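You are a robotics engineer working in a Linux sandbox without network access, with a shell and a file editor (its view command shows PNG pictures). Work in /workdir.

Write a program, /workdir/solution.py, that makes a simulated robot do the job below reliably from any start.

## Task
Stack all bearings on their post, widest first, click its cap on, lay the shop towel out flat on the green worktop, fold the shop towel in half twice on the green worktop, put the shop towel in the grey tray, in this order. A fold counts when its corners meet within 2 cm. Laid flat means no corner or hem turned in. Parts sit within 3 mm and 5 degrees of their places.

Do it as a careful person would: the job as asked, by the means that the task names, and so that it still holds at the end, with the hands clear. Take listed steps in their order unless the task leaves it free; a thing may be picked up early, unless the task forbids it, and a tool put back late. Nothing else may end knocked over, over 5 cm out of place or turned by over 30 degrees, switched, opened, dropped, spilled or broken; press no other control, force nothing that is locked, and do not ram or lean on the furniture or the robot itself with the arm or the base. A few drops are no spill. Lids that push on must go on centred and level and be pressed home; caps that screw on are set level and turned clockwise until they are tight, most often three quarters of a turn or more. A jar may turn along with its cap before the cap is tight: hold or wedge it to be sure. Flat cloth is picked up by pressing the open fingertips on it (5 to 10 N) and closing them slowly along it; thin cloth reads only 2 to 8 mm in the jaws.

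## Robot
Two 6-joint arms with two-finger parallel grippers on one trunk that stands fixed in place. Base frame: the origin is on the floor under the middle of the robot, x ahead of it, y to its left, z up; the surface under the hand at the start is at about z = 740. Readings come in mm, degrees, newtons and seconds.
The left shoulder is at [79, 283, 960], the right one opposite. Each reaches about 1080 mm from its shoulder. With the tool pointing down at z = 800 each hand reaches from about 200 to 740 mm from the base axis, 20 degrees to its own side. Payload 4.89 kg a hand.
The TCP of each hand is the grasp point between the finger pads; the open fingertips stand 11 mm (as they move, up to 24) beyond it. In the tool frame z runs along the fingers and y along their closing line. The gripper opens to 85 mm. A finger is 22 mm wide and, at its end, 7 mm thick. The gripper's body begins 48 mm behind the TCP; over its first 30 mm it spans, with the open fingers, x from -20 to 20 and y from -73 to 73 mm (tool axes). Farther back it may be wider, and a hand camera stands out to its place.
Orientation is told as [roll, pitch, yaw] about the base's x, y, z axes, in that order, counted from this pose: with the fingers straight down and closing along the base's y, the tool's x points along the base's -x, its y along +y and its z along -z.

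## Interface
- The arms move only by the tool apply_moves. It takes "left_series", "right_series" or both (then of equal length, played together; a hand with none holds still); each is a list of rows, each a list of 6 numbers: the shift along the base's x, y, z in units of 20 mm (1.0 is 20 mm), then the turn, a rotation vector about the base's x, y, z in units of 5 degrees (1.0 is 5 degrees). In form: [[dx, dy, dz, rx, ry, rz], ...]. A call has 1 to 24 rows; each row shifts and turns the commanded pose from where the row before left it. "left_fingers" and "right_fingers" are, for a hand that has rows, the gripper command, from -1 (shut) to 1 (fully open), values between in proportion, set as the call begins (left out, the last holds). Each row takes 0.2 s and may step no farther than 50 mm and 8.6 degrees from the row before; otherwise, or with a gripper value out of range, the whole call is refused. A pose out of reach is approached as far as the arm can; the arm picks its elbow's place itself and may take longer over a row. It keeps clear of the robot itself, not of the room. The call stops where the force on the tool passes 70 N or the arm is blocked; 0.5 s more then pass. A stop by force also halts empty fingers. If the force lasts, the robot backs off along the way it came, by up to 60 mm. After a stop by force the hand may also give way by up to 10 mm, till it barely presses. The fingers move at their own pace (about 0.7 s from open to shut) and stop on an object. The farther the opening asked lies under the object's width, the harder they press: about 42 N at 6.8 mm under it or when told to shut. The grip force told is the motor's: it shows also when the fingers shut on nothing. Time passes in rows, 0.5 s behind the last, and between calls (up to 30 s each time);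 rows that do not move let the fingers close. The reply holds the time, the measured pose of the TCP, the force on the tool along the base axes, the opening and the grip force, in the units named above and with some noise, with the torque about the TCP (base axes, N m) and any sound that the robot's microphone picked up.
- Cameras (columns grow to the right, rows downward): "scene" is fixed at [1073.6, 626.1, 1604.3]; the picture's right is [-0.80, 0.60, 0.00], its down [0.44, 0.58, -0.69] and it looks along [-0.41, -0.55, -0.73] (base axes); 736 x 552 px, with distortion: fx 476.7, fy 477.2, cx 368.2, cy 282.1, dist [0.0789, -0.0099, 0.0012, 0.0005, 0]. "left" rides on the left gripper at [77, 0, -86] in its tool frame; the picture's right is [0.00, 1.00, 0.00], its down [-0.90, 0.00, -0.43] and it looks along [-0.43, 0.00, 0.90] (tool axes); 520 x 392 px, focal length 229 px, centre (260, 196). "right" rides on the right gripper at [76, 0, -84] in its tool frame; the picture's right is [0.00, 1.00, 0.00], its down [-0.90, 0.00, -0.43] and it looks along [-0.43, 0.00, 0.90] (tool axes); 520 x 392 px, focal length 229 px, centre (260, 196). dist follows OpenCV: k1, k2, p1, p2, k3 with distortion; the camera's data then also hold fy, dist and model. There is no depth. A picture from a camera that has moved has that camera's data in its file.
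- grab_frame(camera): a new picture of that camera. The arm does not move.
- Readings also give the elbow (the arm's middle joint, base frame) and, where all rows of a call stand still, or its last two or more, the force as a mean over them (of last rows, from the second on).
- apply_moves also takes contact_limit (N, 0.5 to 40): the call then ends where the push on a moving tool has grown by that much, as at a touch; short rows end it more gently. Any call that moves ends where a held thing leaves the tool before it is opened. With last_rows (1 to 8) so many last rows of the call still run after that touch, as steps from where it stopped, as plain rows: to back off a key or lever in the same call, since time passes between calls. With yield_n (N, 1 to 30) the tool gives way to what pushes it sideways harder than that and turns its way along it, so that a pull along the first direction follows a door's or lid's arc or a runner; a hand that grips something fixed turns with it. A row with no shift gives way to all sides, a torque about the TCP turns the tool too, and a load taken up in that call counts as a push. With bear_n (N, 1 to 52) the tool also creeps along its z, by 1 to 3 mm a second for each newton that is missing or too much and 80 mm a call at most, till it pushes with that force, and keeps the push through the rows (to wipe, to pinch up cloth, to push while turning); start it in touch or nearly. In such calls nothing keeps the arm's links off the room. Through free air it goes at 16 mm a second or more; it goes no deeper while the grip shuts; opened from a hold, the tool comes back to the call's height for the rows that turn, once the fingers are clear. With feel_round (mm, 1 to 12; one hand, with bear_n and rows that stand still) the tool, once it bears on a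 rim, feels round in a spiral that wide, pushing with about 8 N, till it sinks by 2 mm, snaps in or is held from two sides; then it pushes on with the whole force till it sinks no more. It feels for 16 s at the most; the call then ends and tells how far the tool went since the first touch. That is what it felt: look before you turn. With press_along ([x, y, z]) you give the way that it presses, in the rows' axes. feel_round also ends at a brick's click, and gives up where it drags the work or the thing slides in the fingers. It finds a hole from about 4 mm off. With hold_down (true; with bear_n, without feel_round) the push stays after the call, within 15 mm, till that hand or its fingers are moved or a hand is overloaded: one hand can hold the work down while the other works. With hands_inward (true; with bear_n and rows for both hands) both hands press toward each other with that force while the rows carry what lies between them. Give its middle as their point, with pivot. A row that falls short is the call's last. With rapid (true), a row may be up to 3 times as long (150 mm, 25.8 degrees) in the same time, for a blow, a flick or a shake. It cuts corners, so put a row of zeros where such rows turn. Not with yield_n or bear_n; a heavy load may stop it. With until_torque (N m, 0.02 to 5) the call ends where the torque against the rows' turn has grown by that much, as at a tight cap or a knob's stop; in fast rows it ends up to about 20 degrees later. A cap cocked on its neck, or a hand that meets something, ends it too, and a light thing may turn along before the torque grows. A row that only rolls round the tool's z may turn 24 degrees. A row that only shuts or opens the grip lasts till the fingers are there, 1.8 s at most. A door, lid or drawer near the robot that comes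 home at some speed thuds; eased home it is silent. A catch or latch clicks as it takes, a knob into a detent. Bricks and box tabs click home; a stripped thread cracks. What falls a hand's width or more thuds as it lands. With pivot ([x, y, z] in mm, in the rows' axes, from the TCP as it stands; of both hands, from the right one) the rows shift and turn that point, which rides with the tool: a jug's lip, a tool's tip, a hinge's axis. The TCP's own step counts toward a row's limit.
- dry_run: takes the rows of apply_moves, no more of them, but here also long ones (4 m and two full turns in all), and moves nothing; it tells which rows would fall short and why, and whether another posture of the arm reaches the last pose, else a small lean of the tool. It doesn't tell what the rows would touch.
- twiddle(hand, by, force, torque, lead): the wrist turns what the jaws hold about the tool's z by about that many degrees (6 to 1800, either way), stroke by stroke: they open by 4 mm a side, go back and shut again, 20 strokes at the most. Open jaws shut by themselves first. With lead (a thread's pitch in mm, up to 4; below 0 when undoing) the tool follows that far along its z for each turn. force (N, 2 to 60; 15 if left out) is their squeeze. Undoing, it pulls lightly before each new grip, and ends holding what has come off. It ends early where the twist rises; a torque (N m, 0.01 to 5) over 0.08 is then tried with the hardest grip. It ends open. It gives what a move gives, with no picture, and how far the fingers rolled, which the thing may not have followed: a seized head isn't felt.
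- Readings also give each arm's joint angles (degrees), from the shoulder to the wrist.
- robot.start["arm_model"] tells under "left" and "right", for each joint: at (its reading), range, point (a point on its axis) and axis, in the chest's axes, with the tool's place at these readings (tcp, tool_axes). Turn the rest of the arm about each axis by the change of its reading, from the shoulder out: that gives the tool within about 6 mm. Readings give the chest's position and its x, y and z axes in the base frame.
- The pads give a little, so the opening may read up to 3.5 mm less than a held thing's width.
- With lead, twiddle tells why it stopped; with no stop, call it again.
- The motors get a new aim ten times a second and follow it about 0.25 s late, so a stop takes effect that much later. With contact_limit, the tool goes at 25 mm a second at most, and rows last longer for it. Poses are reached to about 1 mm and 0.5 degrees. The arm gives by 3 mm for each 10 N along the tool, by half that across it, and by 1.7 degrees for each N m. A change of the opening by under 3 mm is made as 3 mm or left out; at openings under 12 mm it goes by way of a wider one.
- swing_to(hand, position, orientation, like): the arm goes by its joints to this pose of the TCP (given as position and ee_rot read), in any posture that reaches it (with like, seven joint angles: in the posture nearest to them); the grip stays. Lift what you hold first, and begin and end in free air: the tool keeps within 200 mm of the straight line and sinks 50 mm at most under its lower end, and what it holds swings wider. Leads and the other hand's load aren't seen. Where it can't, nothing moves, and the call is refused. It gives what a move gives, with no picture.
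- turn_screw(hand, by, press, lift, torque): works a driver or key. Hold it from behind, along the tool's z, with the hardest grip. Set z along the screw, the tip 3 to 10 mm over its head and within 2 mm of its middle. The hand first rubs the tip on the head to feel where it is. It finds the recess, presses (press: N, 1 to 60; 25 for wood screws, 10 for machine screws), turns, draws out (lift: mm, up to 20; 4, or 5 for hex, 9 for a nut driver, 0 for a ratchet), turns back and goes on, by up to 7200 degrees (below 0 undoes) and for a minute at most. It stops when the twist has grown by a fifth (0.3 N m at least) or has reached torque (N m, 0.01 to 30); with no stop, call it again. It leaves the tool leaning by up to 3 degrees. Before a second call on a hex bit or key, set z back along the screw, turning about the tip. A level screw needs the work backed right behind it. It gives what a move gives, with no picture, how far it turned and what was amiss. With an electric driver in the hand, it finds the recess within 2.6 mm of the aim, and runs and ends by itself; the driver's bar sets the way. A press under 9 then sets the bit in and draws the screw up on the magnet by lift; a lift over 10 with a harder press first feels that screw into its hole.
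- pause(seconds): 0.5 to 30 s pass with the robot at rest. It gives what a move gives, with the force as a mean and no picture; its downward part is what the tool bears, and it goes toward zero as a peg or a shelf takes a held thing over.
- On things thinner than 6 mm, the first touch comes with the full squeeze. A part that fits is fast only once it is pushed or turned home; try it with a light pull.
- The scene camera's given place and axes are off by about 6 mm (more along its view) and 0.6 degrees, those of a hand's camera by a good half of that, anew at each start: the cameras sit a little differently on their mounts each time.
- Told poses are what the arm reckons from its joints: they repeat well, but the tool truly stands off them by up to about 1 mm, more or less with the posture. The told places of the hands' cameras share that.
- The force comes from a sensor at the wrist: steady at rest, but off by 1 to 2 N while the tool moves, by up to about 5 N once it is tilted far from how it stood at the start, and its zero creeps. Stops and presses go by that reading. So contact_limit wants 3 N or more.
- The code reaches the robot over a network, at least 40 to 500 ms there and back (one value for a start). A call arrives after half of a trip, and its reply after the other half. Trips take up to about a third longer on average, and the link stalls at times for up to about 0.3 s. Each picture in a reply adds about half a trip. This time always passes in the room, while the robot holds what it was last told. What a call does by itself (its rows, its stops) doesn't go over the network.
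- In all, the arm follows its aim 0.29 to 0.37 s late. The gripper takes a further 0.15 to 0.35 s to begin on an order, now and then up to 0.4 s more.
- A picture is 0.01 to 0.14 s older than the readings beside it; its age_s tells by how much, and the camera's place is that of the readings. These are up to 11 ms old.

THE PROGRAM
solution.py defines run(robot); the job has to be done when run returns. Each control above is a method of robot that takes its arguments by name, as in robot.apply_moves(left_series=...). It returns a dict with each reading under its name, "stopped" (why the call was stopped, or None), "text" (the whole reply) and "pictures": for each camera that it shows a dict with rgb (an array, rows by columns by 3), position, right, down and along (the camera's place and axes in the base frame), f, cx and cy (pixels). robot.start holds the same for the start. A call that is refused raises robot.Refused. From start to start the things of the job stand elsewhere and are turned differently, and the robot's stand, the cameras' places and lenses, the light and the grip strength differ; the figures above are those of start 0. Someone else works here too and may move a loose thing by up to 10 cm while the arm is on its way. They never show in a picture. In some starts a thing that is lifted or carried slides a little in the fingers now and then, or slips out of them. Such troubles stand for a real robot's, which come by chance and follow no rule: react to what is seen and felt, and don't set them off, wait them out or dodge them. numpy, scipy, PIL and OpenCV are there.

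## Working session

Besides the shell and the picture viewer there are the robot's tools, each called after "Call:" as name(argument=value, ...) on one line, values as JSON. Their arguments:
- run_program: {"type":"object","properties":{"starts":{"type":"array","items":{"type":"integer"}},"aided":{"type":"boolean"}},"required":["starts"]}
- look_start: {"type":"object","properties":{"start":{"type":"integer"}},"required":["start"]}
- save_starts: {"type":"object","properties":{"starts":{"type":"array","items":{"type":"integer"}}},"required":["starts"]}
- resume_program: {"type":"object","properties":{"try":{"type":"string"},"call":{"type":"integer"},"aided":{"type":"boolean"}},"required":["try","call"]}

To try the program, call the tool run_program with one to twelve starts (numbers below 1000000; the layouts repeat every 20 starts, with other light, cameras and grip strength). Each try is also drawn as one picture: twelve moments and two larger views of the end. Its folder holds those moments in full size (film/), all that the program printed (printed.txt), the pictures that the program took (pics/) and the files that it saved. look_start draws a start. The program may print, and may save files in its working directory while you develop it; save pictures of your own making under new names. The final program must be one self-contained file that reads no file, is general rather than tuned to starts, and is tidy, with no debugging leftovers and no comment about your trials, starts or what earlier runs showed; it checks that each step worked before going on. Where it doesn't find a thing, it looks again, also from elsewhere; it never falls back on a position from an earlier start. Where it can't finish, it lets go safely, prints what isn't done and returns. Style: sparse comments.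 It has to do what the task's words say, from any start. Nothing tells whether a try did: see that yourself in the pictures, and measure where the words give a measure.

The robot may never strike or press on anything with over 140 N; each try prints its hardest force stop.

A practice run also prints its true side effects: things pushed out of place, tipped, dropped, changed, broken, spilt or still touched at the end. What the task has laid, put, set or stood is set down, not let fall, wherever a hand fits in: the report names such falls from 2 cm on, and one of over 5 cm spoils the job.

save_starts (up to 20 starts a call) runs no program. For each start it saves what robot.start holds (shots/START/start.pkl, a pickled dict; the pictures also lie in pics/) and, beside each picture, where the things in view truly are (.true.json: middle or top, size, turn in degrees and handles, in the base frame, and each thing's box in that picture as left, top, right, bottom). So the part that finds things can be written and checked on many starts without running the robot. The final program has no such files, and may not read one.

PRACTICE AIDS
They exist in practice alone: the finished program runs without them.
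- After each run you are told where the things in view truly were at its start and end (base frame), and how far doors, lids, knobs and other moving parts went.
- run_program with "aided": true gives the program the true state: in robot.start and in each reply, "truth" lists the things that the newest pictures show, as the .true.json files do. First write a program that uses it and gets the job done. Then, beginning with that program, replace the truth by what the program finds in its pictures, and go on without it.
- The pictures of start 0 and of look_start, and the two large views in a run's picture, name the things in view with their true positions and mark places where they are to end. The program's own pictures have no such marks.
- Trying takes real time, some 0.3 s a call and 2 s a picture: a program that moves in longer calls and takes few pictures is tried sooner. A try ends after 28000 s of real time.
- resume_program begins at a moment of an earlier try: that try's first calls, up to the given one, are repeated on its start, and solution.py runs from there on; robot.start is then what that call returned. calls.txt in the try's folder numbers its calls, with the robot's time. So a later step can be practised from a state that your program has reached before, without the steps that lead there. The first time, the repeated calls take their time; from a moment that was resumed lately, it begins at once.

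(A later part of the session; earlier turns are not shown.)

```bash
cd /workdir && cat src/p0_head.py src/p1_rig.py src/p2_view.py
```

```text
"""Stack the bearings, cap the post, then flatten, fold and put away the shop towel."""
import itertools
from types import SimpleNamespace as Item

import cv2
import numpy as np
from scipy import ndimage
from scipy.optimize import least_squares, linear_sum_assignment
from scipy.signal import fftconvolve
from scipy.spatial.transform import Rotation

HANDS = ("left", "right")
SIDE = {"left": 1, "right": -1}
WIDE_OPEN = dict.fromkeys(HANDS, 85)
ARM_BASE = {hand: np.array([60.0, 420.0 * SIDE[hand]]) for hand in HANDS}
REACH = 910.0
FINGERS_DOWN = np.diag([-1.0, 1.0, -1.0])
UP = np.array([0.0, 0.0, 1.0])
TOP = 740.0


class Unfinished(Exception):
    """A step of the job cannot be completed."""


def norm(v):
    return float(np.linalg.norm(v))


def unit(v):
    return np.asarray(v, float) / max(norm(v), 1e-9)


def wrap(angle, period=360.0):
    return (angle + period / 2) % period - period / 2


def heading(v):
    return float(np.degrees(np.arctan2(v[1], v[0])))


def direction(angle):
    return np.array([np.cos(np.radians(angle)), np.sin(np.radians(angle))])


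def perp(v):
    return np.array([-v[1], v[0]])


def scatter(points):
    return max(norm(a - b) for a, b in itertools.combinations(points, 2))


def pose(xy, z, yaw=0.0, pitch=0.0, roll=0.0):
    return np.array([xy[0], xy[1], z, roll, pitch, yaw], float)


def axes(p):
    return Rotation.from_euler("xyz", p[3:], degrees=True).as_matrix() @ FINGERS_DOWN


def oriented(position, tool, yaw):
    """The pose with these tool axes, its yaw counted near a given one."""
    angles = Rotation.from_matrix(tool @ FINGERS_DOWN).as_euler("xyz", degrees=True)
    return np.r_[position, angles[:2], yaw + wrap(angles[2] - yaw)]


def placed(p, grasped, point):
    """The pose moved so that a point given in the tool frame comes to a place."""
    return np.r_[point - axes(p) @ grasped, p[3:]]


def slant(normal):
    return float(np.degrees(np.arccos(np.clip(normal[2], -1, 1))))


def shifted(p, dx=0.0, dy=0.0, dz=0.0):
    return p + np.array([dx, dy, dz, 0, 0, 0])


def at_height(p, z):
    return shifted(p, dz=z - p[2])


def eased(n):
    t = np.arange(1, n + 1) / n
    return t - 0.7 * np.sin(2 * np.pi * t) / (2 * np.pi)


def tip_reach(opening):
    """How far the fingertips stand beyond the TCP; they swing on 57 mm links."""
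    return 57 * np.sqrt(1 - (opening / 114 - 0.105) ** 2) - 32.7


def tips(p, opening=0.0):
    return p[:3] + tip_reach(opening) * axes(p)[:, 2]


def by_tips(xy, z, yaw, pitch=0.0, roll=0.0):
    """The pose that brings the shut fingertips to a point."""
    p = pose(xy, z, yaw, pitch, roll)
    return shifted(p, *(-tip_reach(0) * axes(p)[:, 2]))


def backed(p, distance):
    return shifted(p, *(-distance * axes(p)[:, 2]))


def turned(v, angle):
    return v[0] * direction(angle) + v[1] * direction(angle + 90)


# Balls that wrap a hand above its fingers: middles in the tool frame, and radii.
HAND_BALLS = np.array([(0, 0, -15, 22), (0, 48, -62, 27), (0, -48, -62, 27), (0, 0, -110, 48), (0, 0, -170, 50),
                       (0, 0, -230, 55), (50, 0, -110, 25), (77, 0, -92, 27)], float)


def balls(p):
    return p[:3] + HAND_BALLS[:, :3] @ axes(p).T


def hands_apart(left, right):
    gaps = np.linalg.norm(balls(left)[:, None] - balls(right), axis=-1) - HAND_BALLS[:, 3:] - HAND_BALLS[:, 3]
    return gaps.min() > 6


class Rig:
    """The two arms, driven by absolute poses [x, y, z, roll, pitch, yaw]."""

    def __init__(self, robot):
        self.robot = robot
        self.state = robot.start
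        self.sounds = ""
        self.mount = {hand: np.zeros(6) for hand in HANDS}
        self.gain = {hand: np.ones(3) for hand in HANDS}

    def pose(self, hand):
        p = np.array([*self.state[hand + "_position"], *self.state[hand + "_ee_rot"]], float)
        arm = -SIDE[hand] * self.state[hand + "_joint angles"][0]
        p[5] = arm + wrap(p[5] - arm)
        return p

    def opening(self, hand):
        return self.state[hand + "_opening"]

    def force(self, hand):
        return np.array(self.state.get(hand + "_mean force", self.state[hand + "_ft_force"]), float)

    @staticmethod
    def neutral_yaw(hand, xy):
        """The yaw at which the wrist is in the middle of its travel."""
        arm = xy[:2] - ARM_BASE[hand]
        return heading(arm) + SIDE[hand] * np.degrees(np.arcsin(min(0.9, 127 / norm(arm))))

    def rows(self, ways, step, turn):
        """Rows that take each hand through its poses, all hands in step."""
        ways = {hand: [self.pose(hand), *np.atleast_2d(way)] for hand, way in ways.items()}
        rows = {hand: [] for hand in ways}
        for k in range(len(next(iter(ways.values()))) - 1):
            legs = [way[k + 1] - way[k] for way in ways.values()]
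            n = int(max(np.ceil(max(norm(d[:3]) / step, 1.15 * norm(d[3:]) / turn, 1)) for d in legs))
            for hand, way in ways.items():
                points = np.linspace(way[k], way[k + 1], n + 1)
                    twist = Rotation.from_matrix(axes(b) @ axes(a).T).as_rotvec(degrees=True)
                    rows[hand].append([float(v) for v in (*(b[:3] - a[:3]) / 20, *twist / 5)])
        return rows

    def play(self, rows, fingers=None, **options):
        count = len(next(iter(rows.values())))
        for first in range(0, count, 24):
            call = {hand + "_series": series[first:first + 24] for hand, series in rows.items()}
            for hand, opening in (fingers or {}).items():
                call[hand + "_fingers"] = float(np.clip(opening / 42.5 - 1, -1, 1))
            self.state = self.robot.apply_moves(**call, **options)
            self.sounds += str(self.state.get("heard", ""))
            dbg_move(self, rows, fingers, options)
            if self.state["stopped"]:
                return False
        return True

    def move(self, ways, fingers=None, step=48.0, turn=8.4, **options):
        """True unless the move was stopped on the way."""
        return self.play(self.rows(ways, step, turn), fingers, **options)

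    def travel(self, ways, fingers=None):
        """A brisk move through free air; True if every hand got there."""
        self.move(ways, fingers, step=70.0, turn=18.0, rapid=True)
        return self.arrived(ways)

    def follow(self, ways, **options):
        """Moves along paths to their ends, even if a hand loses its load on the way."""
        for _ in range(3):
            self.move(ways, **options)
            if self.arrived(ways):
                return True
            gone = np.argmin(sum(np.linalg.norm(np.array(way) - self.pose(hand), axis=1) for hand, way in ways.items()))
            ways = {hand: way[min(gone + 1, len(way) - 1):] for hand, way in ways.items()}
        return False

    def arrived(self, ways, within=8.0):
        return all(norm(self.pose(hand) - np.atleast_2d(way)[-1]) < within for hand, way in ways.items())

    def stay(self, hands, rows=1, fingers=None, **options):
        return self.play({hand: [[0.0] * 6] * rows for hand in hands}, fingers, **options)

    def grip(self, fingers, **options):
        return self.stay(fingers, 1, fingers, **options)

    def reaches(self, ways, alone=False):
        """Whether the arms could follow these poses, clear of each other."""
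        legs = len(np.atleast_2d(next(iter(ways.values()))))
        left, right = (np.vstack([self.pose(hand), ways.get(hand, [self.pose(hand)] * legs)]) for hand in HANDS)
        for k, t in itertools.product(range(0 if alone else legs), (0.25, 0.5, 0.75, 1.0)):
            if not hands_apart(left[k] + t * (left[k + 1] - left[k]), right[k] + t * (right[k + 1] - right[k])):
                dbg("   hands meet", k, t)
                return False
        for step, turn in ((150, 45), (300, 90), (900, 170)):
            rows = self.rows(ways, step, turn)
            if len(next(iter(rows.values()))) <= max(24, legs):
                break
        try:
            reply = self.robot.dry_run(**{hand + "_series": series for hand, series in rows.items()})
        except self.robot.Refused:
            return False
        dbg_if("fall short" in reply["text"], "   dry:", reply["text"][:170])
        return "fall short" not in reply["text"]

    def calibrate(self, hand):
        """Finds how the hand's camera sits and sees colours, unless that is known; the fingers must be fully open."""
        if not self.mount[hand].any():
            view = self.look(hand)
            self.mount[hand] = view.mount_error()
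            self.gain[hand] *= view.balance()

    def look(self, hand):
        reply = self.robot.grab_frame(camera=hand)
        dbg_truth(reply)
        picture = reply["pictures"][hand]
        rgb = np.clip(picture["rgb"] * self.gain[hand] + 0.5, 0, 255).astype(np.uint8)
        return View({**picture, "rgb": rgb}, self.pose(hand), self.opening(hand)).remounted(self.mount[hand])


# Edges of a finger pad in the tool frame: their ends, and the side that looks brighter.
PAD_EDGES = (((11.2, 43.95, -23), (11.2, 43.95, 8), (0, 1, 0)),
             ((11.2, 49.17, -23), (11.2, 49.17, -3), (0, -1, 0)),
             ((11.2, 45.2, -26.45), (11.2, 48.0, -26.45), (0, 0, 1)),
             ((-7, 42.5, 10.72), (7, 42.5, 10.72), (0, 0, 1)),
             ((-10.48, 42.5, -20), (-10.48, 42.5, 6), (-1, 0, 0)))
# Half of the open gripper's outline in its camera's picture, from the middle column.
GRIPPER = np.array([(0, 350), (-68, 350), (-66, 215), (-108, 215), (-160, 276), (-262, 294), (-262, 400)])
WORKTOP_GREEN = (0.79, 1.0, 0.8)


def slope(image, pixels, normals):
    """How much an image rises over one pixel along the normals."""
    ends = [pixels + way * normals for way in (0.5, -0.5)]
    high, low = (ndimage.map_coordinates(image, [p[..., 1], p[..., 0]], order=3, mode="nearest", prefilter=False)
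                 for p in ends)
    return high - low


class View:
    """A picture from a hand camera, with the geometry to go between pixels and the base frame."""

    def __init__(self, picture, tool, opening):
        self.picture, self.tool, self.opening = picture, tool, opening
        self.rgb = np.asarray(picture["rgb"])
        self.cache = None
        self.free = np.pad(np.full(np.subtract(self.rgb.shape[:2], 2), 255, np.uint8), 1)
        cv2.fillPoly(self.free, [np.vstack([GRIPPER, GRIPPER[::-1] * (-1, 1)]) + (260, 0)], 0)
        self.focal = np.array([picture["f"], picture.get("fy", picture["f"])], float)
        self.centre = np.array([picture["cx"], picture["cy"]], float) - 0.5
        self.origin = np.array(picture["position"], float)
        self.frame = np.array([picture["right"], picture["down"], picture["along"]], float)

    def remounted(self, mount):
        """The same picture for a camera shifted (mm) and turned (degrees) in its own axes."""
        view = View(self.picture, self.tool, self.opening)
        view.origin = view.origin + mount[:3] @ view.frame
        view.frame = Rotation.from_rotvec(mount[3:], degrees=True).as_matrix().T @ view.frame
        return view

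    def mount_error(self):
        """How the camera sits on its mount, from the edges of the fully open finger pads in the picture."""
        points, along, brighter = [], [], []
        for mirror in (np.array([1, 1, 1]), np.array([1, -1, 1])):
            for a, b, normal in PAD_EDGES:
                for point in np.linspace(a, b, 7):
                    points.append(self.tool[:3] + axes(self.tool) @ (point * mirror))
                    along.append(axes(self.tool) @ (unit(np.subtract(b, a)) * mirror))
                    brighter.append(axes(self.tool) @ (normal * mirror))
        points = np.array(points)
        pixels = self.project(points)
        normals = np.array([unit(perp(t)) for t in self.project(points + along) - pixels])
        normals *= np.sign(((self.project(points + brighter) - pixels) * normals).sum(1))[:, None]
        grey = cv2.GaussianBlur(self.rgb.astype(np.float32).mean(-1), (0, 0), 0.7)
        shifts = np.array(list(itertools.product(range(-20, 21), repeat=2)))
        for finger in np.split(np.arange(len(points)), 2):
            fits = np.clip(slope(grey, pixels[finger] + shifts[:, None], normals[finger]), -8, 8).sum(1)
            pixels[finger] += shifts[fits.argmax()]
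        mount = np.zeros(6)
        for reach in (2.5, 1.5, 1.5):
            steps = np.arange(-reach, reach + 0.01, 0.05)
            profile = slope(grey, pixels[:, None] + steps[:, None] * normals[:, None], normals[:, None])
            peak = profile.argmax(1)
            clear = (peak > 0) & (peak < len(steps) - 1) & (profile.max(1) > 2.5)
            seen = pixels + steps[peak][:, None] * normals

            def misfit(m):
                off = ((self.remounted(m).project(points) - seen) * normals).sum(1)
                return np.r_[off[clear] / 0.4, m / (2.5, 2.5, 4.5, 0.22, 0.22, 0.22)]

            mount = least_squares(misfit, mount, loss="soft_l1").x
            pixels = self.remounted(mount).project(points)
        return mount * (clear.mean() > 0.75)

    def balance(self):
        """Gains of red, green and blue that give the worktop its usual colour."""
        green = greens(self.rgb) & (self.free > 0)
        if green.mean() < 0.03:
            return np.ones(3)
        gain = np.array(WORKTOP_GREEN) / np.median(self.rgb[green], 0)
        return gain / gain.mean()

    def project(self, points):
        local = (np.asarray(points, float) - self.origin) @ self.frame.T
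        return self.centre + self.focal * local[..., :2] / np.maximum(local[..., 2:], 1e-3)

    def on_plane(self, pixels, z):
        flat = (np.asarray(pixels, float) - self.centre) / self.focal
        rays = np.concatenate([flat, np.ones_like(flat[..., :1])], -1) @ self.frame
        return self.origin + rays * ((z - self.origin[2]) / np.minimum(rays[..., 2:], -1e-3))

    def hide(self, point, radius):
        """Leaves a held thing out of the picture."""
        size = radius * self.focal[0] / norm(point - self.origin)
        cv2.circle(self.free, [int(v) for v in self.project(point)], int(size), 0, -1)
        self.cache = None

    def tones(self):
        """Smoothed logarithms of the colours; not a number where the gripper is in the way."""
        if self.cache is None:
            self.cache = np.log(cv2.GaussianBlur(self.rgb.astype(np.float32), (0, 0), 0.6) + 30)
            self.cache[self.free == 0] = np.nan
        return self.cache

    def sample(self, points, image=None, mode=cv2.INTER_LINEAR):
        pixels = np.clip(self.project(points), -9, 2000).astype(np.float32)
        return cv2.remap(self.rgb if image is None else image, pixels[..., 0], pixels[..., 1], mode, None, cv2.BORDER_REPLICATE)


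class Plan:
    """A top view of a level plane, put together from views; rows run along x, columns along y."""

    def __init__(self, views, low, high, z, scale=1.0):
        self.low, self.scale = np.array(low, float), scale
        grid = np.meshgrid(*(np.arange(a, b, scale) for a, b in zip(low, high)), indexing="ij")
        points = np.stack([*grid, np.full(grid[0].shape, float(z))], -1).astype(np.float32)
        total = np.zeros(points.shape, np.float32)
        weight = np.zeros(points.shape[:2], np.float32)
        for view in views:
            fade = np.clip(cv2.distanceTransform(view.free, cv2.DIST_L2, 3) / 12, 0, 1)
            near = (300 / np.linalg.norm(points - view.origin, axis=-1)) ** 24
            share = (view.sample(points, fade) ** 3 * near).astype(np.float32)
            total += share[..., None] * view.sample(points, mode=cv2.INTER_CUBIC)
            weight += share
        self.seen = weight > 1e-20
        self.rgb = total / np.maximum(weight, 1e-20)[..., None]

    def place(self, cells):
        return self.low + np.asarray(cells, float) * self.scale

    def cell(self, xy):
        return (np.asarray(xy, float) - self.low) / self.scale

    def values(self, image, xy):
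        cells = self.cell(xy)
        return ndimage.map_coordinates(image, [cells[..., 0], cells[..., 1]], order=1, output=float)

    def outline(self, mask):
        contours = cv2.findContours(mask.astype(np.uint8), cv2.RETR_EXTERNAL, cv2.CHAIN_APPROX_NONE)[0]
        return self.place(max(contours, key=cv2.contourArea)[:, 0, ::-1])


def chroma(rgb, blur=1.0):
    """Red against green, green against blue (both as shares of the brightness), and the brightness."""
    f = cv2.GaussianBlur(np.asarray(rgb, np.float32), (0, 0), blur)
    light = f.sum(-1) + 15
    return (f[..., 0] - f[..., 1]) / light, (f[..., 1] - f[..., 2]) / light, light / 3


def greens(rgb):
    red, yellow, _ = chroma(rgb)
    return (yellow - red > 0.07) & (red < -0.015) & (yellow > 0.01)


def morph(mask, operation, size):
    disc = cv2.getStructuringElement(cv2.MORPH_ELLIPSE, (int(size) | 1, int(size) | 1))
    return cv2.morphologyEx(mask.astype(np.uint8), operation, disc) > 0


def largest(mask):
    labels, count = ndimage.label(mask)
    if count == 0:
        return mask
    return labels == 1 + np.argmax(np.bincount(labels.ravel())[1:])


def rectangle(points):
    """The smallest rectangle round the points: middle, unit axes (the first nearest to x), sides."""
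    centre, sides, angle = cv2.minAreaRect(np.asarray(points, np.float32))
    first = direction(wrap(angle, 90))
    if abs(first @ direction(angle)) < 0.7:
        sides = sides[::-1]
    return Item(centre=np.array(centre), axes=np.array([first, perp(first)]), sides=np.array(sides))


def edge_strength(view, points, normals, reach=0.0):
    """The colour step across runs of four points of each guessed outline; not a number where hidden."""
    half = max(reach, 0.8 * norm(points[0].mean(0) - view.origin) / view.focal[0])
    step = view.sample(points + half * normals, view.tones()) - view.sample(points - half * normals, view.tones())
    return np.sqrt(np.linalg.norm(step.reshape(len(points), -1, 4, 3).mean(2), axis=-1))


def support(strengths):
    """The mean strength along each guess, lower where little of it is seen."""
    strengths = np.hstack(strengths)
    return np.nansum(strengths, 1) / np.maximum(np.isfinite(strengths).sum(1), 24)


def climb(score, start, spread, rounds=12, count=150):
    """A random search that closes in on the best guess; gives it and its score."""
    chance = np.random.default_rng(0)
    middle, cloud = np.array(start, float), np.diag(np.square(spread)) + 1e-9
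    best = middle
    for _ in range(rounds):
        guesses = np.vstack([best, middle, chance.multivariate_normal(middle, cloud, count, check_valid="ignore")])
        values = score(guesses)
        good = guesses[np.argsort(-values)[:count // 12]]
        cloud = 0.25 * cloud + 0.75 * (good - middle).T @ (good - middle) / len(good)
        middle, best = good.mean(0), good[0]
    return best, float(values.max())
```

```bash
cd /workdir && cat src/p5_cloth.py
```

```text
TOWEL = 400.0
CHECK = 50.0
STRIPE = 5.0


def cloth_mask(plan):
    """The largest patch of red checks, with the pale stripes along its hems."""
    red, yellow, light = chroma(plan.rgb)
    core = morph((red > 0.075) & (yellow < 0.55 * red) & plan.seen, cv2.MORPH_OPEN, 5)
    core = ndimage.binary_fill_holes(largest(morph(core, cv2.MORPH_CLOSE, 17)))
    if not core.any():
        return core
    rim = morph(core, cv2.MORPH_DILATE, 13) & (red > -0.005) & (yellow < np.maximum(0.085, 0.8 * red)) & plan.seen
    rim &= (red > 0.03) | (light > np.median(light[core]))
    return ndimage.binary_fill_holes(largest(morph(core | rim, cv2.MORPH_OPEN, 3)))


class Cloth:
    """The towel's outline in a plan, and the corners that lie free on the worktop."""

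    def __init__(self, plan):
        self.plan, self.mask = plan, cloth_mask(plan)
        self.found = self.whole = self.mask.sum() > 0.04 * TOWEL ** 2
        if not self.found:
            return
        self.whole = plan.seen[morph(self.mask, cv2.MORPH_DILATE, 7)].all() and not (
            self.mask[[0, -1]].any() or self.mask[:, [0, -1]].any())
        self.points = plan.place(np.argwhere(self.mask))
        self.centre = self.points.mean(0)
        self.cover = len(self.points) / TOWEL ** 2
        self.box = rectangle(plan.outline(self.mask))
        self.fill = len(self.points) / self.box.sides.prod()
        self.edge = self.evenly(plan.outline(self.mask))
        self.stripes = self.paleness()
        self.corners = self.free_corners()
        self.frame = [self.box_corner(*signs) for signs in ((-1, -1), (-1, 1), (1, 1), (1, -1))]
        self.sides = [norm(a.tip - b.tip) for a, b in zip(self.frame, self.frame[1:] + self.frame[:1])]

    def paleness(self):
        """A mix of red and green in which towel and worktop are equally dark and the stripes stand out."""
        rgb = cv2.GaussianBlur(self.plan.rgb, (0, 0), 0.8)
        beside = morph(self.mask, cv2.MORPH_DILATE, 25) & ~self.mask & self.plan.seen
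        contrast = np.median(rgb[self.mask], 0) - np.median(rgb[beside], 0)
        mix = np.clip(contrast[0] / max(-contrast[1], 1.0), 1.0, 4.0)
        return np.log(rgb[..., 0] + mix * rgb[..., 1] + 20)

    @staticmethod
    def evenly(outline):
        """The outline smoothed, anticlockwise, one point a millimetre."""
        if cv2.contourArea(outline.astype(np.float32), True) < 0:
            outline = outline[::-1]
        outline = ndimage.gaussian_filter1d(outline, 1.2, axis=0, mode="wrap")
        closed = np.vstack([outline, outline[:1]])
        run = np.r_[0, np.cumsum(np.linalg.norm(np.diff(closed, axis=0), axis=1))]
        at = np.arange(0, run[-1], 1.0)
        return np.stack([np.interp(at, run, closed[:, k]) for k in (0, 1)], 1)

    def around(self, point, radius=35):
        """The way into the cloth from a point of its outline, and the share of cloth about it."""
        near = self.points[np.linalg.norm(self.points - point, axis=1) < radius]
        return unit(near.mean(0) - point), len(near) / (np.pi * radius ** 2)

    def box_corner(self, *signs):
        """Where the two hems near a corner of the box would meet, and how far the cloth falls short of it."""
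        inward = -np.array(signs)[:, None] * self.box.axes
        rough = self.box.centre - self.box.sides / 2 @ inward
        local = (self.edge - rough) @ inward.T
        lines = []
        for k in (0, 1):
            hem = self.edge[(local[:, k] > 38) & (local[:, k] < 140) & (local[:, 1 - k] < np.minimum(local[:, k], 50))]
            if len(hem) < 40:
                return Item(tip=rough, hems=inward, inward=unit(inward.sum(0)), end=rough, blunt=np.inf)
            line = cv2.fitLine(hem.astype(np.float32), cv2.DIST_L1, 0, 0.01, 0.01).ravel().astype(float)
            lines.append((line[2:], line[:2] * np.sign(line[:2] @ inward[k])))
        (a, u), (b, v) = lines
        tip = a + u * np.linalg.lstsq(np.c_[u, -v], b - a, rcond=None)[0][0]
        end = self.edge[np.linalg.norm(self.edge - tip, axis=1).argmin()]
        blunt = norm(end - tip) * (self.plan.values(self.mask * 1.0, tip[None])[0] < 0.5)
        return Item(tip=tip, hems=np.array([u, v]), inward=unit(u + v), end=end, blunt=blunt)

    def free_corners(self):
        edge, n = self.edge, len(self.edge)
        ahead, behind = np.roll(edge, -25, 0) - edge, np.roll(edge, 25, 0) - edge
        angle = (np.degrees(np.arctan2(behind[:, 1], behind[:, 0]) - np.arctan2(ahead[:, 1], ahead[:, 0]))) % 360
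        corners = []
        for k in np.flatnonzero((angle == ndimage.minimum_filter1d(angle, 31, mode="wrap")) & (angle < 125)):
            lines, bent = [], 0.0
            for way in (1, -1):
                arm = edge[(k + way * np.arange(6, 38)) % n]
                along = np.linalg.svd(arm - arm.mean(0))[2][0]
                along = along * np.sign(along @ (arm[-1] - arm[0]))
                lines.append((arm.mean(0), along))
                bent = max(bent, float(np.std((arm - arm.mean(0)) @ perp(along))))
            (a, u), (b, v) = lines
            skew = abs(np.degrees(np.arcsin(np.clip(u @ v, -1, 1))))
            if skew > 28 or bent > 2.5:
                continue
            tip = a + u * np.linalg.solve(np.c_[u, -v], b - a)[0]
            blunt = norm(tip - edge[k])
            match, lined = self.pattern(tip, u, v)
            quality = match - 0.008 * skew - 0.08 * bent - 0.03 * max(0.0, blunt - 3)
            corners.append(Item(tip=tip, hems=(u, v), inward=unit(u + v), kind=sum(lined) % 2, quality=quality))
        return sorted(corners, key=lambda c: -c.quality)

    def pattern(self, tip, u, v):
        """How well the checks fit a true corner here, and which of its hems carry a stripe."""
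        s = np.arange(1.5, 64.0)
        patch = tip + s[:, None, None] * u + s[None, :, None] * v
        valid = self.plan.values(self.mask.astype(np.float32), patch) > 0.99
        if valid.mean() < 0.5:
            return 0.0, (0, 0)
        seen = self.plan.values(self.stripes, patch)
        seen = seen - ndimage.gaussian_filter(seen * valid, 9) / (ndimage.gaussian_filter(valid * 1.0, 9) + 1e-6)
        seen = seen[valid] - seen[valid].mean()
        best = (0.0, (0, 0))
        for lined in itertools.product((0, 1), repeat=2):
            for slack in itertools.product((-2.0, 0.0, 2.0), repeat=2):
                bands = []
                for has, off in zip(lined, slack):
                    middles = (STRIPE / 2 + 0.5, CHECK + 2 + off) if has else (CHECK - 1 + off,)
                    bands.append(sum(np.exp(-0.5 * ((s - m) / 2.6) ** 2) for m in middles))
                model = np.maximum(bands[0][:, None], bands[1][None, :])[valid]
                best = max(best, (float(unit(model - model.mean()) @ unit(seen)), lined))
        return best

    def top_corner(self, corner):
        """Where the checks of the uppermost layer put its corner, near a given one."""
        offsets, across, lines = np.arange(-24.0, 25), np.arange(26.0, 116, 3), []
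        for u, v in (corner.hems, corner.hems[::-1]):
            slopes = np.linspace(-0.12, 0.12, 9)
            depth = offsets[:, None, None, None] + slopes[:, None, None] * across + np.array([[CHECK + 1], [2 * CHECK + 1]])
            on, before, behind = (self.plan.values(self.stripes, corner.tip + (depth[..., None] + aside) * u + across[:, None] * v)
                                  for aside in (0, -7, 7))
            fit = (on - np.maximum(before, behind)).mean((2, 3))
            best, slope_index = np.unravel_index(fit.argmax(), fit.shape)
            lines.append(offsets[best] + slopes[slope_index] * 35)
        return corner.tip + np.array(lines) @ corner.hems


def corner_seen(view, corner, z):
    """A corner of the towel as a near view shows its hems, or None if there is none close to where it is expected."""
    plan = Plan([view], corner.tip - 110, corner.tip + 110, z)
    mask, steps, shift = cloth_mask(plan) * 1.0, np.arange(-40.0, 40), np.zeros(2)
    for k in (0, 1):
        rays = corner.tip + np.arange(28.0, 70, 2)[:, None, None] * corner.hems[1 - k] + steps[:, None] * corner.hems[k]
        inside, seen = plan.values(mask, rays) > 0.5, plan.values(plan.seen * 1.0, rays) > 0.99
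        first = inside.argmax(1)
        clear = (first > 4) & seen[np.arange(len(first)), first - 4]
        shift[k] = np.median(steps[first[clear]]) - 0.5 if clear.sum() > 4 else np.nan
    if np.isnan(shift).all():
        return None
    return Item(**{**vars(corner), "tip": corner.tip + np.nan_to_num(shift) @ corner.hems, "shift": shift})
```

```bash
cd /workdir && cat src/p6_towel.py src/p7_flat.py
```

```text
LAYER = 1.4
HOVER = 150.0
TOUCH = TOP + tip_reach(0)
SQUARE = np.array([(1, 1), (1, -1), (-1, -1), (-1, 1)])
PARK = {"left": pose((430, 470), 1050), "right": pose((430, -520), 1050)}


def hold_at(point, inward, depth=19.0, width=44.0, layers=1, kind=None, worth=0.0):
    """A pinch at the towel's outline: one finger just outside it, the other pushing cloth against it."""
    return Item(point=point, inward=inward, xy=point + depth * inward, width=width, layers=layers, kind=kind,
                worth=worth, step=(layers - 0.6) * LAYER * (depth < width / 2))


class ClothHands:
    """What the two hands do with cloth."""

    def __init__(self, rig, bench):
        self.rig, self.bench = rig, bench

    @property
    def spot(self):
        """Where the open towel is to lie."""
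        return self.bench.place_for(max(425, self.bench.front + 25) + TOWEL / 2, TOWEL / 2 * SQUARE)

    def rise(self, hands=HANDS):
        low = {hand: at_height(p, TOUCH + HOVER) for hand in hands if (p := self.rig.pose(hand))[2] < TOUCH + HOVER - 12}
        if low:
            self.rig.follow({hand: [p] for hand, p in low.items()})

    def go(self, poses, openings=None):
        """Up above the post, then across."""
        self.rise(poses)
        return self.rig.travel(poses, openings)

    def glide(self, ends, rows):
        """Moves from pose to pose in a number of rows, starting and ending gently."""
        starts = {hand: self.rig.pose(hand) for hand in ends}
        return self.rig.follow({h: starts[h] + eased(rows)[:, None] * (p - starts[h]) for h, p in ends.items()})

    def survey(self, layers=1, place=None, views=()):
        """The towel as seen from above, with any views already taken; if it is not all in sight, the worktop is searched."""
        rig, bench = self.rig, self.bench
        x, y = self.spot if place is None else place
        views, z = list(views), bench.floor((x, y)) + 0.6 + LAYER * layers
        for stand in pose((max(x - 70, 380), y), 1090, pitch=8), pose((min(x + 190, 760), y), 1070, pitch=5):
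            self.go({"left": PARK["left"], "right": stand}, WIDE_OPEN)
            views.append(rig.look("right"))
        bench.find_tray(views)
        cloth = Cloth(Plan(views, (bench.front - 20, y - 330), (x + 380, y + 330), z))
        if not cloth.whole:
            views += overview(rig)
            half = bench.worktop.sides / 2 + 20
            cloth = Cloth(Plan(views, bench.worktop.centre - half, bench.worktop.centre + half, z))
        dbg_views("survey", views, spot=(x, y), front=bench.front, mount=rig.mount, z=z)
        dbg_towel("survey")
        if not cloth.found:
            raise Unfinished("the towel is not in sight")
        dbg("survey", _COUNT["survey"], rig.state["clock"], cloth.cover, cloth.fill, np.round(cloth.sides), np.array([c.blunt for c in cloth.frame]), cloth.box.centre, heading(cloth.box.axes[0]), bench.clearance(cloth.edge).min())
        dbg_cloth(cloth)
        return cloth

    def stances(self, hand, hold, later=0.0):
        """Poses for a pinch, the outer finger lower by the cloth's thickness; first the one that suits a later turn."""
        middle = self.rig.neutral_yaw(hand, hold.xy) - later / 2
        yaw = middle + wrap(heading(hold.inward) + 90 - middle, 180)
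        lean = np.degrees(hold.step / (hold.width + 7))
        poses = [pose(hold.xy, self.bench.floor(hold.xy) + tip_reach(0), y, roll=lean * (direction(y + 90) @ hold.inward))
                 for y in (yaw, yaw - 180 * np.sign(yaw - middle))]
        return [p for p in poses if abs(p[5] - middle) + abs(later) / 2 < 172 and self.bench.clear(p, hold.width)]

    def arrange(self, holds, later=None, sequel=None):
        """Poses for taking the holds such that the arms can also follow the sequel, or None."""
        options = [self.stances(hand, hold, (later or {}).get(hand, 0.0)) for hand, hold in holds.items()]
        for choice in itertools.product(*options):
            poses = dict(zip(holds, choice))
            after = sequel(poses) if sequel else dict.fromkeys(poses, ())
            if after and self.rig.reaches({hand: [shifted(p, dz=HOVER), p, *after[hand]] for hand, p in poses.items()}):
                return poses
        return None

    def hover(self, poses, openings):
        return self.go({hand: shifted(p, dz=HOVER) for hand, p in poses.items()}, openings)

    def press_on(self, holds, poses, widths):
        """From above, presses the parted fingertips on the cloth; False if something else is in their way."""
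        rig = self.rig
        near = {h: shifted(p, dz=4 + LAYER * holds[h].layers + tip_reach(widths[h]) - tip_reach(0)) for h, p in poses.items()}
        rig.move({hand: shifted(p, dz=22) for hand, p in near.items()}, widths, step=32)
        rig.move(near, step=8, contact_limit=14)
        rig.stay(poses, 6, bear_n=8)
        return all(rig.pose(hand)[2] < p[2] + 22 and rig.opening(hand) < widths[hand] + 5 for hand, p in poses.items())

    def pinch(self, holds, poses, attempts=2):
        """Presses the fingertips on the cloth and shuts them; True if every hand has cloth."""
        rig, todo = self.rig, dict(poses)
        for attempt in range(attempts):
            if not self.press_on(holds, todo, {hand: holds[hand].width + 8 * attempt for hand in todo}):
                return False
            rig.stay(todo, 3, dict.fromkeys(todo, 0), bear_n=8)
            rig.move({hand: shifted(p, dz=14) for hand, p in todo.items()}, dict.fromkeys(todo, 0), step=8)
            if any(rig.opening(hand) > 4.5 for hand in todo):
                rig.stay(todo, 3, dict.fromkeys(todo, 0))
            todo = {h: shifted(p, *(3 * holds[h].inward)) for h, p in todo.items() if not self.has_cloth(h)}
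            if not todo:
                return True
        rig.grip(dict.fromkeys(todo, 50))
        return False

    def sweep_up(self, holds, poses):
        """A pinch that shifts no layer: the inner fingertip stays where it presses, the outer one sweeps the edge up to it."""
        rig, width = self.rig, max(hold.width for hold in holds.values())
        if not self.press_on(holds, poses, dict.fromkeys(holds, width)):
            return False
        for opening in (*np.linspace(width, 13, int(width / 8))[1:], 0):
            ways = {}
            for hand, hold in holds.items():
                lean = poses[hand][3] * min(2.0, (width + 7) / (opening + 7))
                xy = tips(poses[hand])[:2] + (width - max(opening, 3)) / 2 * hold.inward
                ways[hand] = at_height(by_tips(xy, 0, poses[hand][5], roll=lean), rig.pose(hand)[2])
            rig.move(ways, dict.fromkeys(holds, opening), step=2.5, bear_n=8)
            if any(rig.opening(hand) > max(opening + 3, 7) for hand in holds):
                rig.stay(holds, 2, dict.fromkeys(holds, opening), bear_n=8)
        rig.move({hand: shifted(rig.pose(hand), dz=14) for hand in holds}, dict.fromkeys(holds, 0), step=8)
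        return all(map(self.has_cloth, holds))

    def has_cloth(self, hand):
        return 0.95 < self.rig.opening(hand) < 16

    def let_go(self, hands, opening=32):
        self.rig.grip(dict.fromkeys(hands, opening))
        self.rise(hands)

    def smooth(self, corner, layers=1):
        """With one fingertip, strokes a corner outward just above the cloth and pats it down."""
        rig, straight = self.rig, unit(corner.tip - corner.end - 8 * corner.inward)
        hands = sorted(HANDS, key=lambda hand: -SIDE[hand] * straight[1])
        for hand, swerve, width in itertools.product(hands, (0, 25, -25), (60, -60)):
            out = turned(straight, swerve)
            end = corner.tip - 13 * straight
            back = -max(42, 2 * corner.blunt + 14) * out
            hold = hold_at(end, -np.sign(width) * out, abs(width) / 2 + 3.5, abs(width))
            hold.step = 11.0
            poses = self.arrange({hand: hold}, sequel=lambda p: {hand: [shifted(p[hand], *back)]})
            if not poses:
                continue
            low = shifted(poses[hand], dz=hold.step / 2 + tip_reach(hold.width) - tip_reach(0) + 3.2 + layers * LAYER)
            dbg("smooth", corner.tip, corner.blunt, hand, swerve, width)
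            if self.hover({hand: shifted(low, *back)}, {hand: hold.width}):
                if rig.move({hand: [shifted(low, *back, dz=dz) for dz in (40, 10, 0)]}) and rig.move({hand: low}, step=10):
                    rig.stay([hand], 3, bear_n=3, press_along=DOWN)
                rig.move({hand: [shifted(low, dz=dz) for dz in (6, 30)]})
                self.go({hand: PARK[hand]})
            return True
        return False

    def slide(self, cloth, goal, angle, layers):
        """Presses the towel with both hands and slides it to the goal, turning it where there is room."""
        rig, start = self.rig, cloth.box.centre
        lever = np.array([0.0, 130.0] if layers == 1 else [-140.0, 25.0])
        low = TOP + tip_reach(30) + layers * LAYER - 1.5
        outline = (cloth.edge[::15] - start).T

        def stages(via):
            legs = ((start, 0), (via, 0), (via, angle), (goal, angle))
            return [(start, 0.0)] + [(a + t * (b - a), u + t * (v - u)) for (a, u), (b, v) in zip(legs, legs[1:])
                                     for t in eased(2 + int(norm(b - a) / 22 + abs(v - u) / 7))]

        def ways_by(via):
            return {hand: [pose(middle + SIDE[hand] * turned(lever, a - angle), low, heading(lever) + a - angle - 90 - 90 * SIDE[hand])
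                           for middle, a in stages(via)] for hand in HANDS}

        def bother(via):
            room = [self.bench.clearance(middle + turned(outline[..., None], a)).min() for middle, a in stages(via)]
            stretch = max(norm(p[:2] - ARM_BASE[hand]) for hand, way in ways_by(via).items() for p in way)
            return np.maximum(0, 14 - np.array(room)).sum() + 0.05 * (norm(via - start) + norm(goal - via)) + 10 * max(0, stretch - REACH)

        vias = [goal] + [start + shift for shift in itertools.product(range(-90, 271, 30), range(-90, 121, 15))]
        for via in sorted(vias, key=bother)[:10] + [goal]:
            ways = ways_by(via)
            if rig.reaches({hand: [shifted(way[0], dz=HOVER), *way[::3], way[-1]] for hand, way in ways.items()}):
                dbg("slide", start, via, goal, angle, bother(via))
                if not self.hover({hand: way[0] for hand, way in ways.items()}, dict.fromkeys(HANDS, 30)):
                    return False
                if rig.move({hand: [shifted(way[0], dz=dz) for dz in (40, 10, 0)] for hand, way in ways.items()}, step=24):
                    rig.stay(HANDS, 4, bear_n=4)
                    rig.follow({hand: [at_height(p, rig.pose(hand)[2]) for p in way] for hand, way in ways.items()}, bear_n=4)
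                rig.move({hand: [shifted(rig.pose(hand), dz=dz) for dz in (20, HOVER)] for hand in HANDS})
                return True
        return False


def is_open(cloth):
    return cloth.cover > 0.9 and min(cloth.sides) > 0.92 * TOWEL and max(cloth.sides) < 1.05 * TOWEL


def is_flat(cloth):
    return (is_open(cloth) and cloth.cover > 0.95 and min(cloth.sides) > 0.955 * TOWEL
            and all(corner.blunt < 11.5 for corner in cloth.frame))


class Spreader(ClothHands):
    """Lays the towel out flat: takes it by two points, stretches it in the air and draws it out, till it is."""

    def __init__(self, rig, bench):
        super().__init__(rig, bench)
        self.chance = np.random.default_rng(1)
        self.placed, self.released = [], []
        self.doubt = 0.05

    def holds(self, cloth):
        """Places to take the towel by: its corners, as far as they are known, and points of its outline."""
        corners = [hold_at(c.tip, c.inward, kind=c.kind, worth=min(c.quality, 0.7) / 0.7)
                   for c in cloth.corners if c.quality > 0.36]
        if is_open(cloth):
            sure = [any(norm(hold.point - c.tip) < 20 for hold in corners) for c in cloth.frame]
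            return [hold_at(c.end, c.inward, kind=k % 2, worth=max(0.0, 0.7 - c.blunt / 35) + 0.3 * sure[k])
                    for k, c in enumerate(cloth.frame)], []
        for place, kind in self.placed:
            near = cloth.edge[np.linalg.norm(cloth.edge - place, axis=1) < 45]
            if len(near) and all(norm(c.point - place) > 60 for c in corners):
                point = min(near[::3], key=lambda p: cloth.around(p)[1])
                corners.append(hold_at(point, cloth.around(point)[0], 22, 50, kind=kind, worth=0.6))
        others = []
        for point in cloth.edge[::20]:
            inward, share = cloth.around(point)
            if share < 0.53 and all(norm(c.point - point) > 70 for c in corners):
                others.append(hold_at(point, inward, 22, 54, worth=0.5 - share))
        return corners, others

    def pairs(self, cloth):
        """Holds for the left and the right hand, and whether they turn the towel over; the most promising first."""
        corners, others = self.holds(cloth)
        rated, luck = [], 0.5 if is_open(cloth) else self.chance.normal(0, self.doubt)
        for a, b in itertools.combinations(corners + others, 2):
            chord, hem = b.xy - a.xy, a.kind is not None and b.kind is not None
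            if norm(chord) < 150 or hem and (a.kind == b.kind or norm(chord) > TOWEL + 10):
                continue
            rating = a.worth + b.worth + min(norm(chord), 330) / 400
            rating -= 1.2 * (sum(any(norm(hold.xy - place) < 60 for place in self.released) for hold in (a, b)) == 2)
            if a.kind is not None:
                rating += 2.0 if hem else 0.8 * min(abs(unit(chord) @ perp(unit(cloth.centre - a.xy))), 0.55) / 0.55
            for left, right in ((a, b), (b, a)):
                across = unit(left.xy - right.xy)
                flips = (cloth.centre - left.xy) @ perp(across) < 0
                if across[1] > -0.35:
                    bonus = 0.25 * across[1] + flips * (0.7 * hem + luck) + self.chance.normal(0, 0.05)
                    rated.append((rating + bonus, {"left": left, "right": right}, flips))
        return [entry[1:] for entry in sorted(rated, key=lambda r: -r[0])]

    @staticmethod
    def turns(holds, flips):
        """How far each wrist turns between taking the towel and laying it out."""
        chord = holds["left"].xy - holds["right"].xy
        slants = {hand: wrap(heading(hold.inward) - heading(chord) + 90) for hand, hold in holds.items()}
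        return {hand: wrap(90 - heading(chord)) - 2 * angle * (flips and abs(angle) < 70) for hand, angle in slants.items()}

    def abreast(self, centre, z, span, angle, yaws):
        """Poses of the hands at the ends of a chord that points from the right hand to the left."""
        poses = {}
        for hand, yaw in yaws.items():
            xy = centre + SIDE[hand] * span / 2 * direction(angle)
            middle = self.rig.neutral_yaw(hand, xy)
            poses[hand] = pose(xy, z, np.clip(yaw, middle - 168, middle + 168))
        return poses

    def lifting(self, poses, turns):
        """The way from a pinch up to where the towel hangs free, across the place for it."""
        chord = (poses["left"] - poses["right"])[:2]
        start, angle, span = (poses["left"] + poses["right"])[:2] / 2, heading(chord), norm(chord)
        aloft, slack = self.spot - (150, 0), max(min(span, 300), 0.8 * span)
        path = [self.abreast(start + t * (aloft - start), TOUCH + 14 + min(1.0, 0.25 + t) * (TOWEL + 6),
                             span + t * (slack - span), angle + t * wrap(90 - angle),
                             {hand: poses[hand][5] + t * turns[hand] for hand in HANDS}) for t in np.r_[0, eased(10)]]
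        return {hand: [p[hand] for p in path] for hand in HANDS}

    def laying(self, span, yaws):
        """The way that draws the hanging towel out, away from the robot; it is shallow where the hem lands."""
        end = self.spot + (TOWEL / 2 - 24, 0)
        path = [self.abreast(end - ((1 - t) * (TOWEL + 60), 0),
                             TOUCH + np.interp(t, (0, 0.03, 0.27, 0.98), (TOWEL + 20, TOWEL + 2, TOWEL - 52, 14)),
                             min(span, np.interp(t, (0.45, 0.8), (span, TOWEL + 10))), 90, yaws) for t in np.r_[0, eased(22)]]
        return {hand: [p[hand] for p in path] for hand in yaws}

    def choose(self, cloth):
        """Holds, poses and wrist turns for spreading; one hand alone if the towel is folded or too far for the other."""
        folded = cloth.cover < 0.62 and cloth.fill > 0.87 and self.chance.random() < 0.8
        for holds, flips in [] if folded else self.pairs(cloth)[:16]:
            turns = self.turns(holds, flips)

            def sequel(poses):
                up = self.lifting(poses, turns)
                down = self.laying(350, {hand: poses[hand][5] + turns[hand] for hand in HANDS})
                return {hand: [up[hand][5], up[hand][-1], down[hand][0], down[hand][-1]] for hand in HANDS}

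            poses = self.arrange(holds, turns, sequel)
            if poses:
                dbg("spread", [(h.xy.round(), h.kind, round(float(h.worth), 2)) for h in holds.values()], np.round(list(turns.values())), flips)
                return holds, poses, turns
        top_layer = [hold_at(c.end, c.inward, 75, 64, 3) for c in cloth.frame]
        by_outline = sorted(itertools.chain(*self.holds(cloth)), key=lambda hold: -hold.worth)[:8]
        for hold, hand in itertools.product(top_layer + by_outline if folded else by_outline + top_layer, HANDS[::-1]):
            poses = self.arrange({hand: hold})
            if poses:
                dbg("spread alone", hand, hold.xy.round(), folded)
                return {hand: hold}, poses, {hand: -poses[hand][5]}
        raise Unfinished("the towel is out of reach")

    def stretch(self):
        """Draws the hands apart till the cloth is taut."""
        ends = {hand: self.rig.pose(hand) for hand in HANDS}
        chord = (ends["left"] - ends["right"])[:2]
        extra = (1.4 * TOWEL - norm(chord)) / 2 * unit(chord)
        self.rig.move({hand: shifted(p, *(SIDE[hand] * extra)) for hand, p in ends.items()}, step=6, contact_limit=3.5)

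    def spread(self, cloth):
        rig = self.rig
        holds, poses, turns = self.choose(cloth)
        self.placed, self.released = [], []
        self.doubt = min(self.doubt + 0.12, 0.9)
        if not self.hover(poses, {hand: hold.width for hand, hold in holds.items()}):
            return
        self.pinch(holds, poses, 3)
        if any(map(self.has_cloth, holds)):
            if len(holds) == 2:
                rig.follow(self.lifting(poses, turns))
            else:
                self.glide({hand: shifted(p, dz=TOWEL + 20) for hand, p in poses.items()}, 10)
        if len(holds) == 2 and all(map(self.has_cloth, holds)):
            self.stretch()
        holding = [hand for hand in holds if self.has_cloth(hand)]
        span = norm((rig.pose("left") - rig.pose("right"))[:2]) - 8 if len(holding) == 2 else 0.0
        dbg("   taut", span, holding)
        if len(holding) == 1:
            self.go({hand: PARK[hand] for hand in HANDS if hand not in holding}, None)
        if holding:
            path = self.laying(span, {hand: poses[hand][5] + turns[hand] for hand in holding})
            self.glide({hand: way[0] for hand, way in path.items()}, 7)
            rig.follow({hand: way[:1] * 2 + way for hand, way in path.items()})
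            self.released = [rig.pose(hand)[:2] for hand in holding]
            known = [hand for hand in holding if holds[hand].kind is not None and self.has_cloth(hand)]
            self.placed = [(rig.pose(hand)[:2] + (12, 12 * SIDE[hand]), holds[hand].kind) for hand in known if len(known) == 1]
        self.let_go(holds)

    def in_place(self, cloth):
        room = self.bench.clearance(self.spot + 1.96 * (cloth.edge - cloth.box.centre) / 2).min()
        return (self.bench.clearance(cloth.edge).min() > min(room - 6, 0) and abs(heading(cloth.box.axes[0])) < 6
                and abs(cloth.box.centre[0] - self.spot[0]) < 25 and abs(cloth.box.centre[1] - self.spot[1]) < 30)

    def flatten(self, tries):
        """Gives the towel as it lies flat, with the corners by which it was drawn out on its far side."""
        for _ in range(tries):
            cloth = self.survey()
            rough = [c for c in cloth.frame if c.blunt > 11.5 or any(norm(c.tip - place) < 70 for place in self.released)]
            if rough and is_open(cloth) and max(c.blunt for c in rough) < 60:
                self.go(PARK)
                for corner in rough:
                    self.smooth(corner)
                cloth = self.survey()
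            if is_flat(cloth) and self.released and not self.in_place(cloth):
                self.slide(cloth, self.spot, -heading(cloth.box.axes[0]), 1)
                cloth = self.survey()
            if is_flat(cloth) and self.released and self.in_place(cloth):
                return cloth
            self.spread(cloth)
        raise Unfinished("the towel does not lie flat")
```

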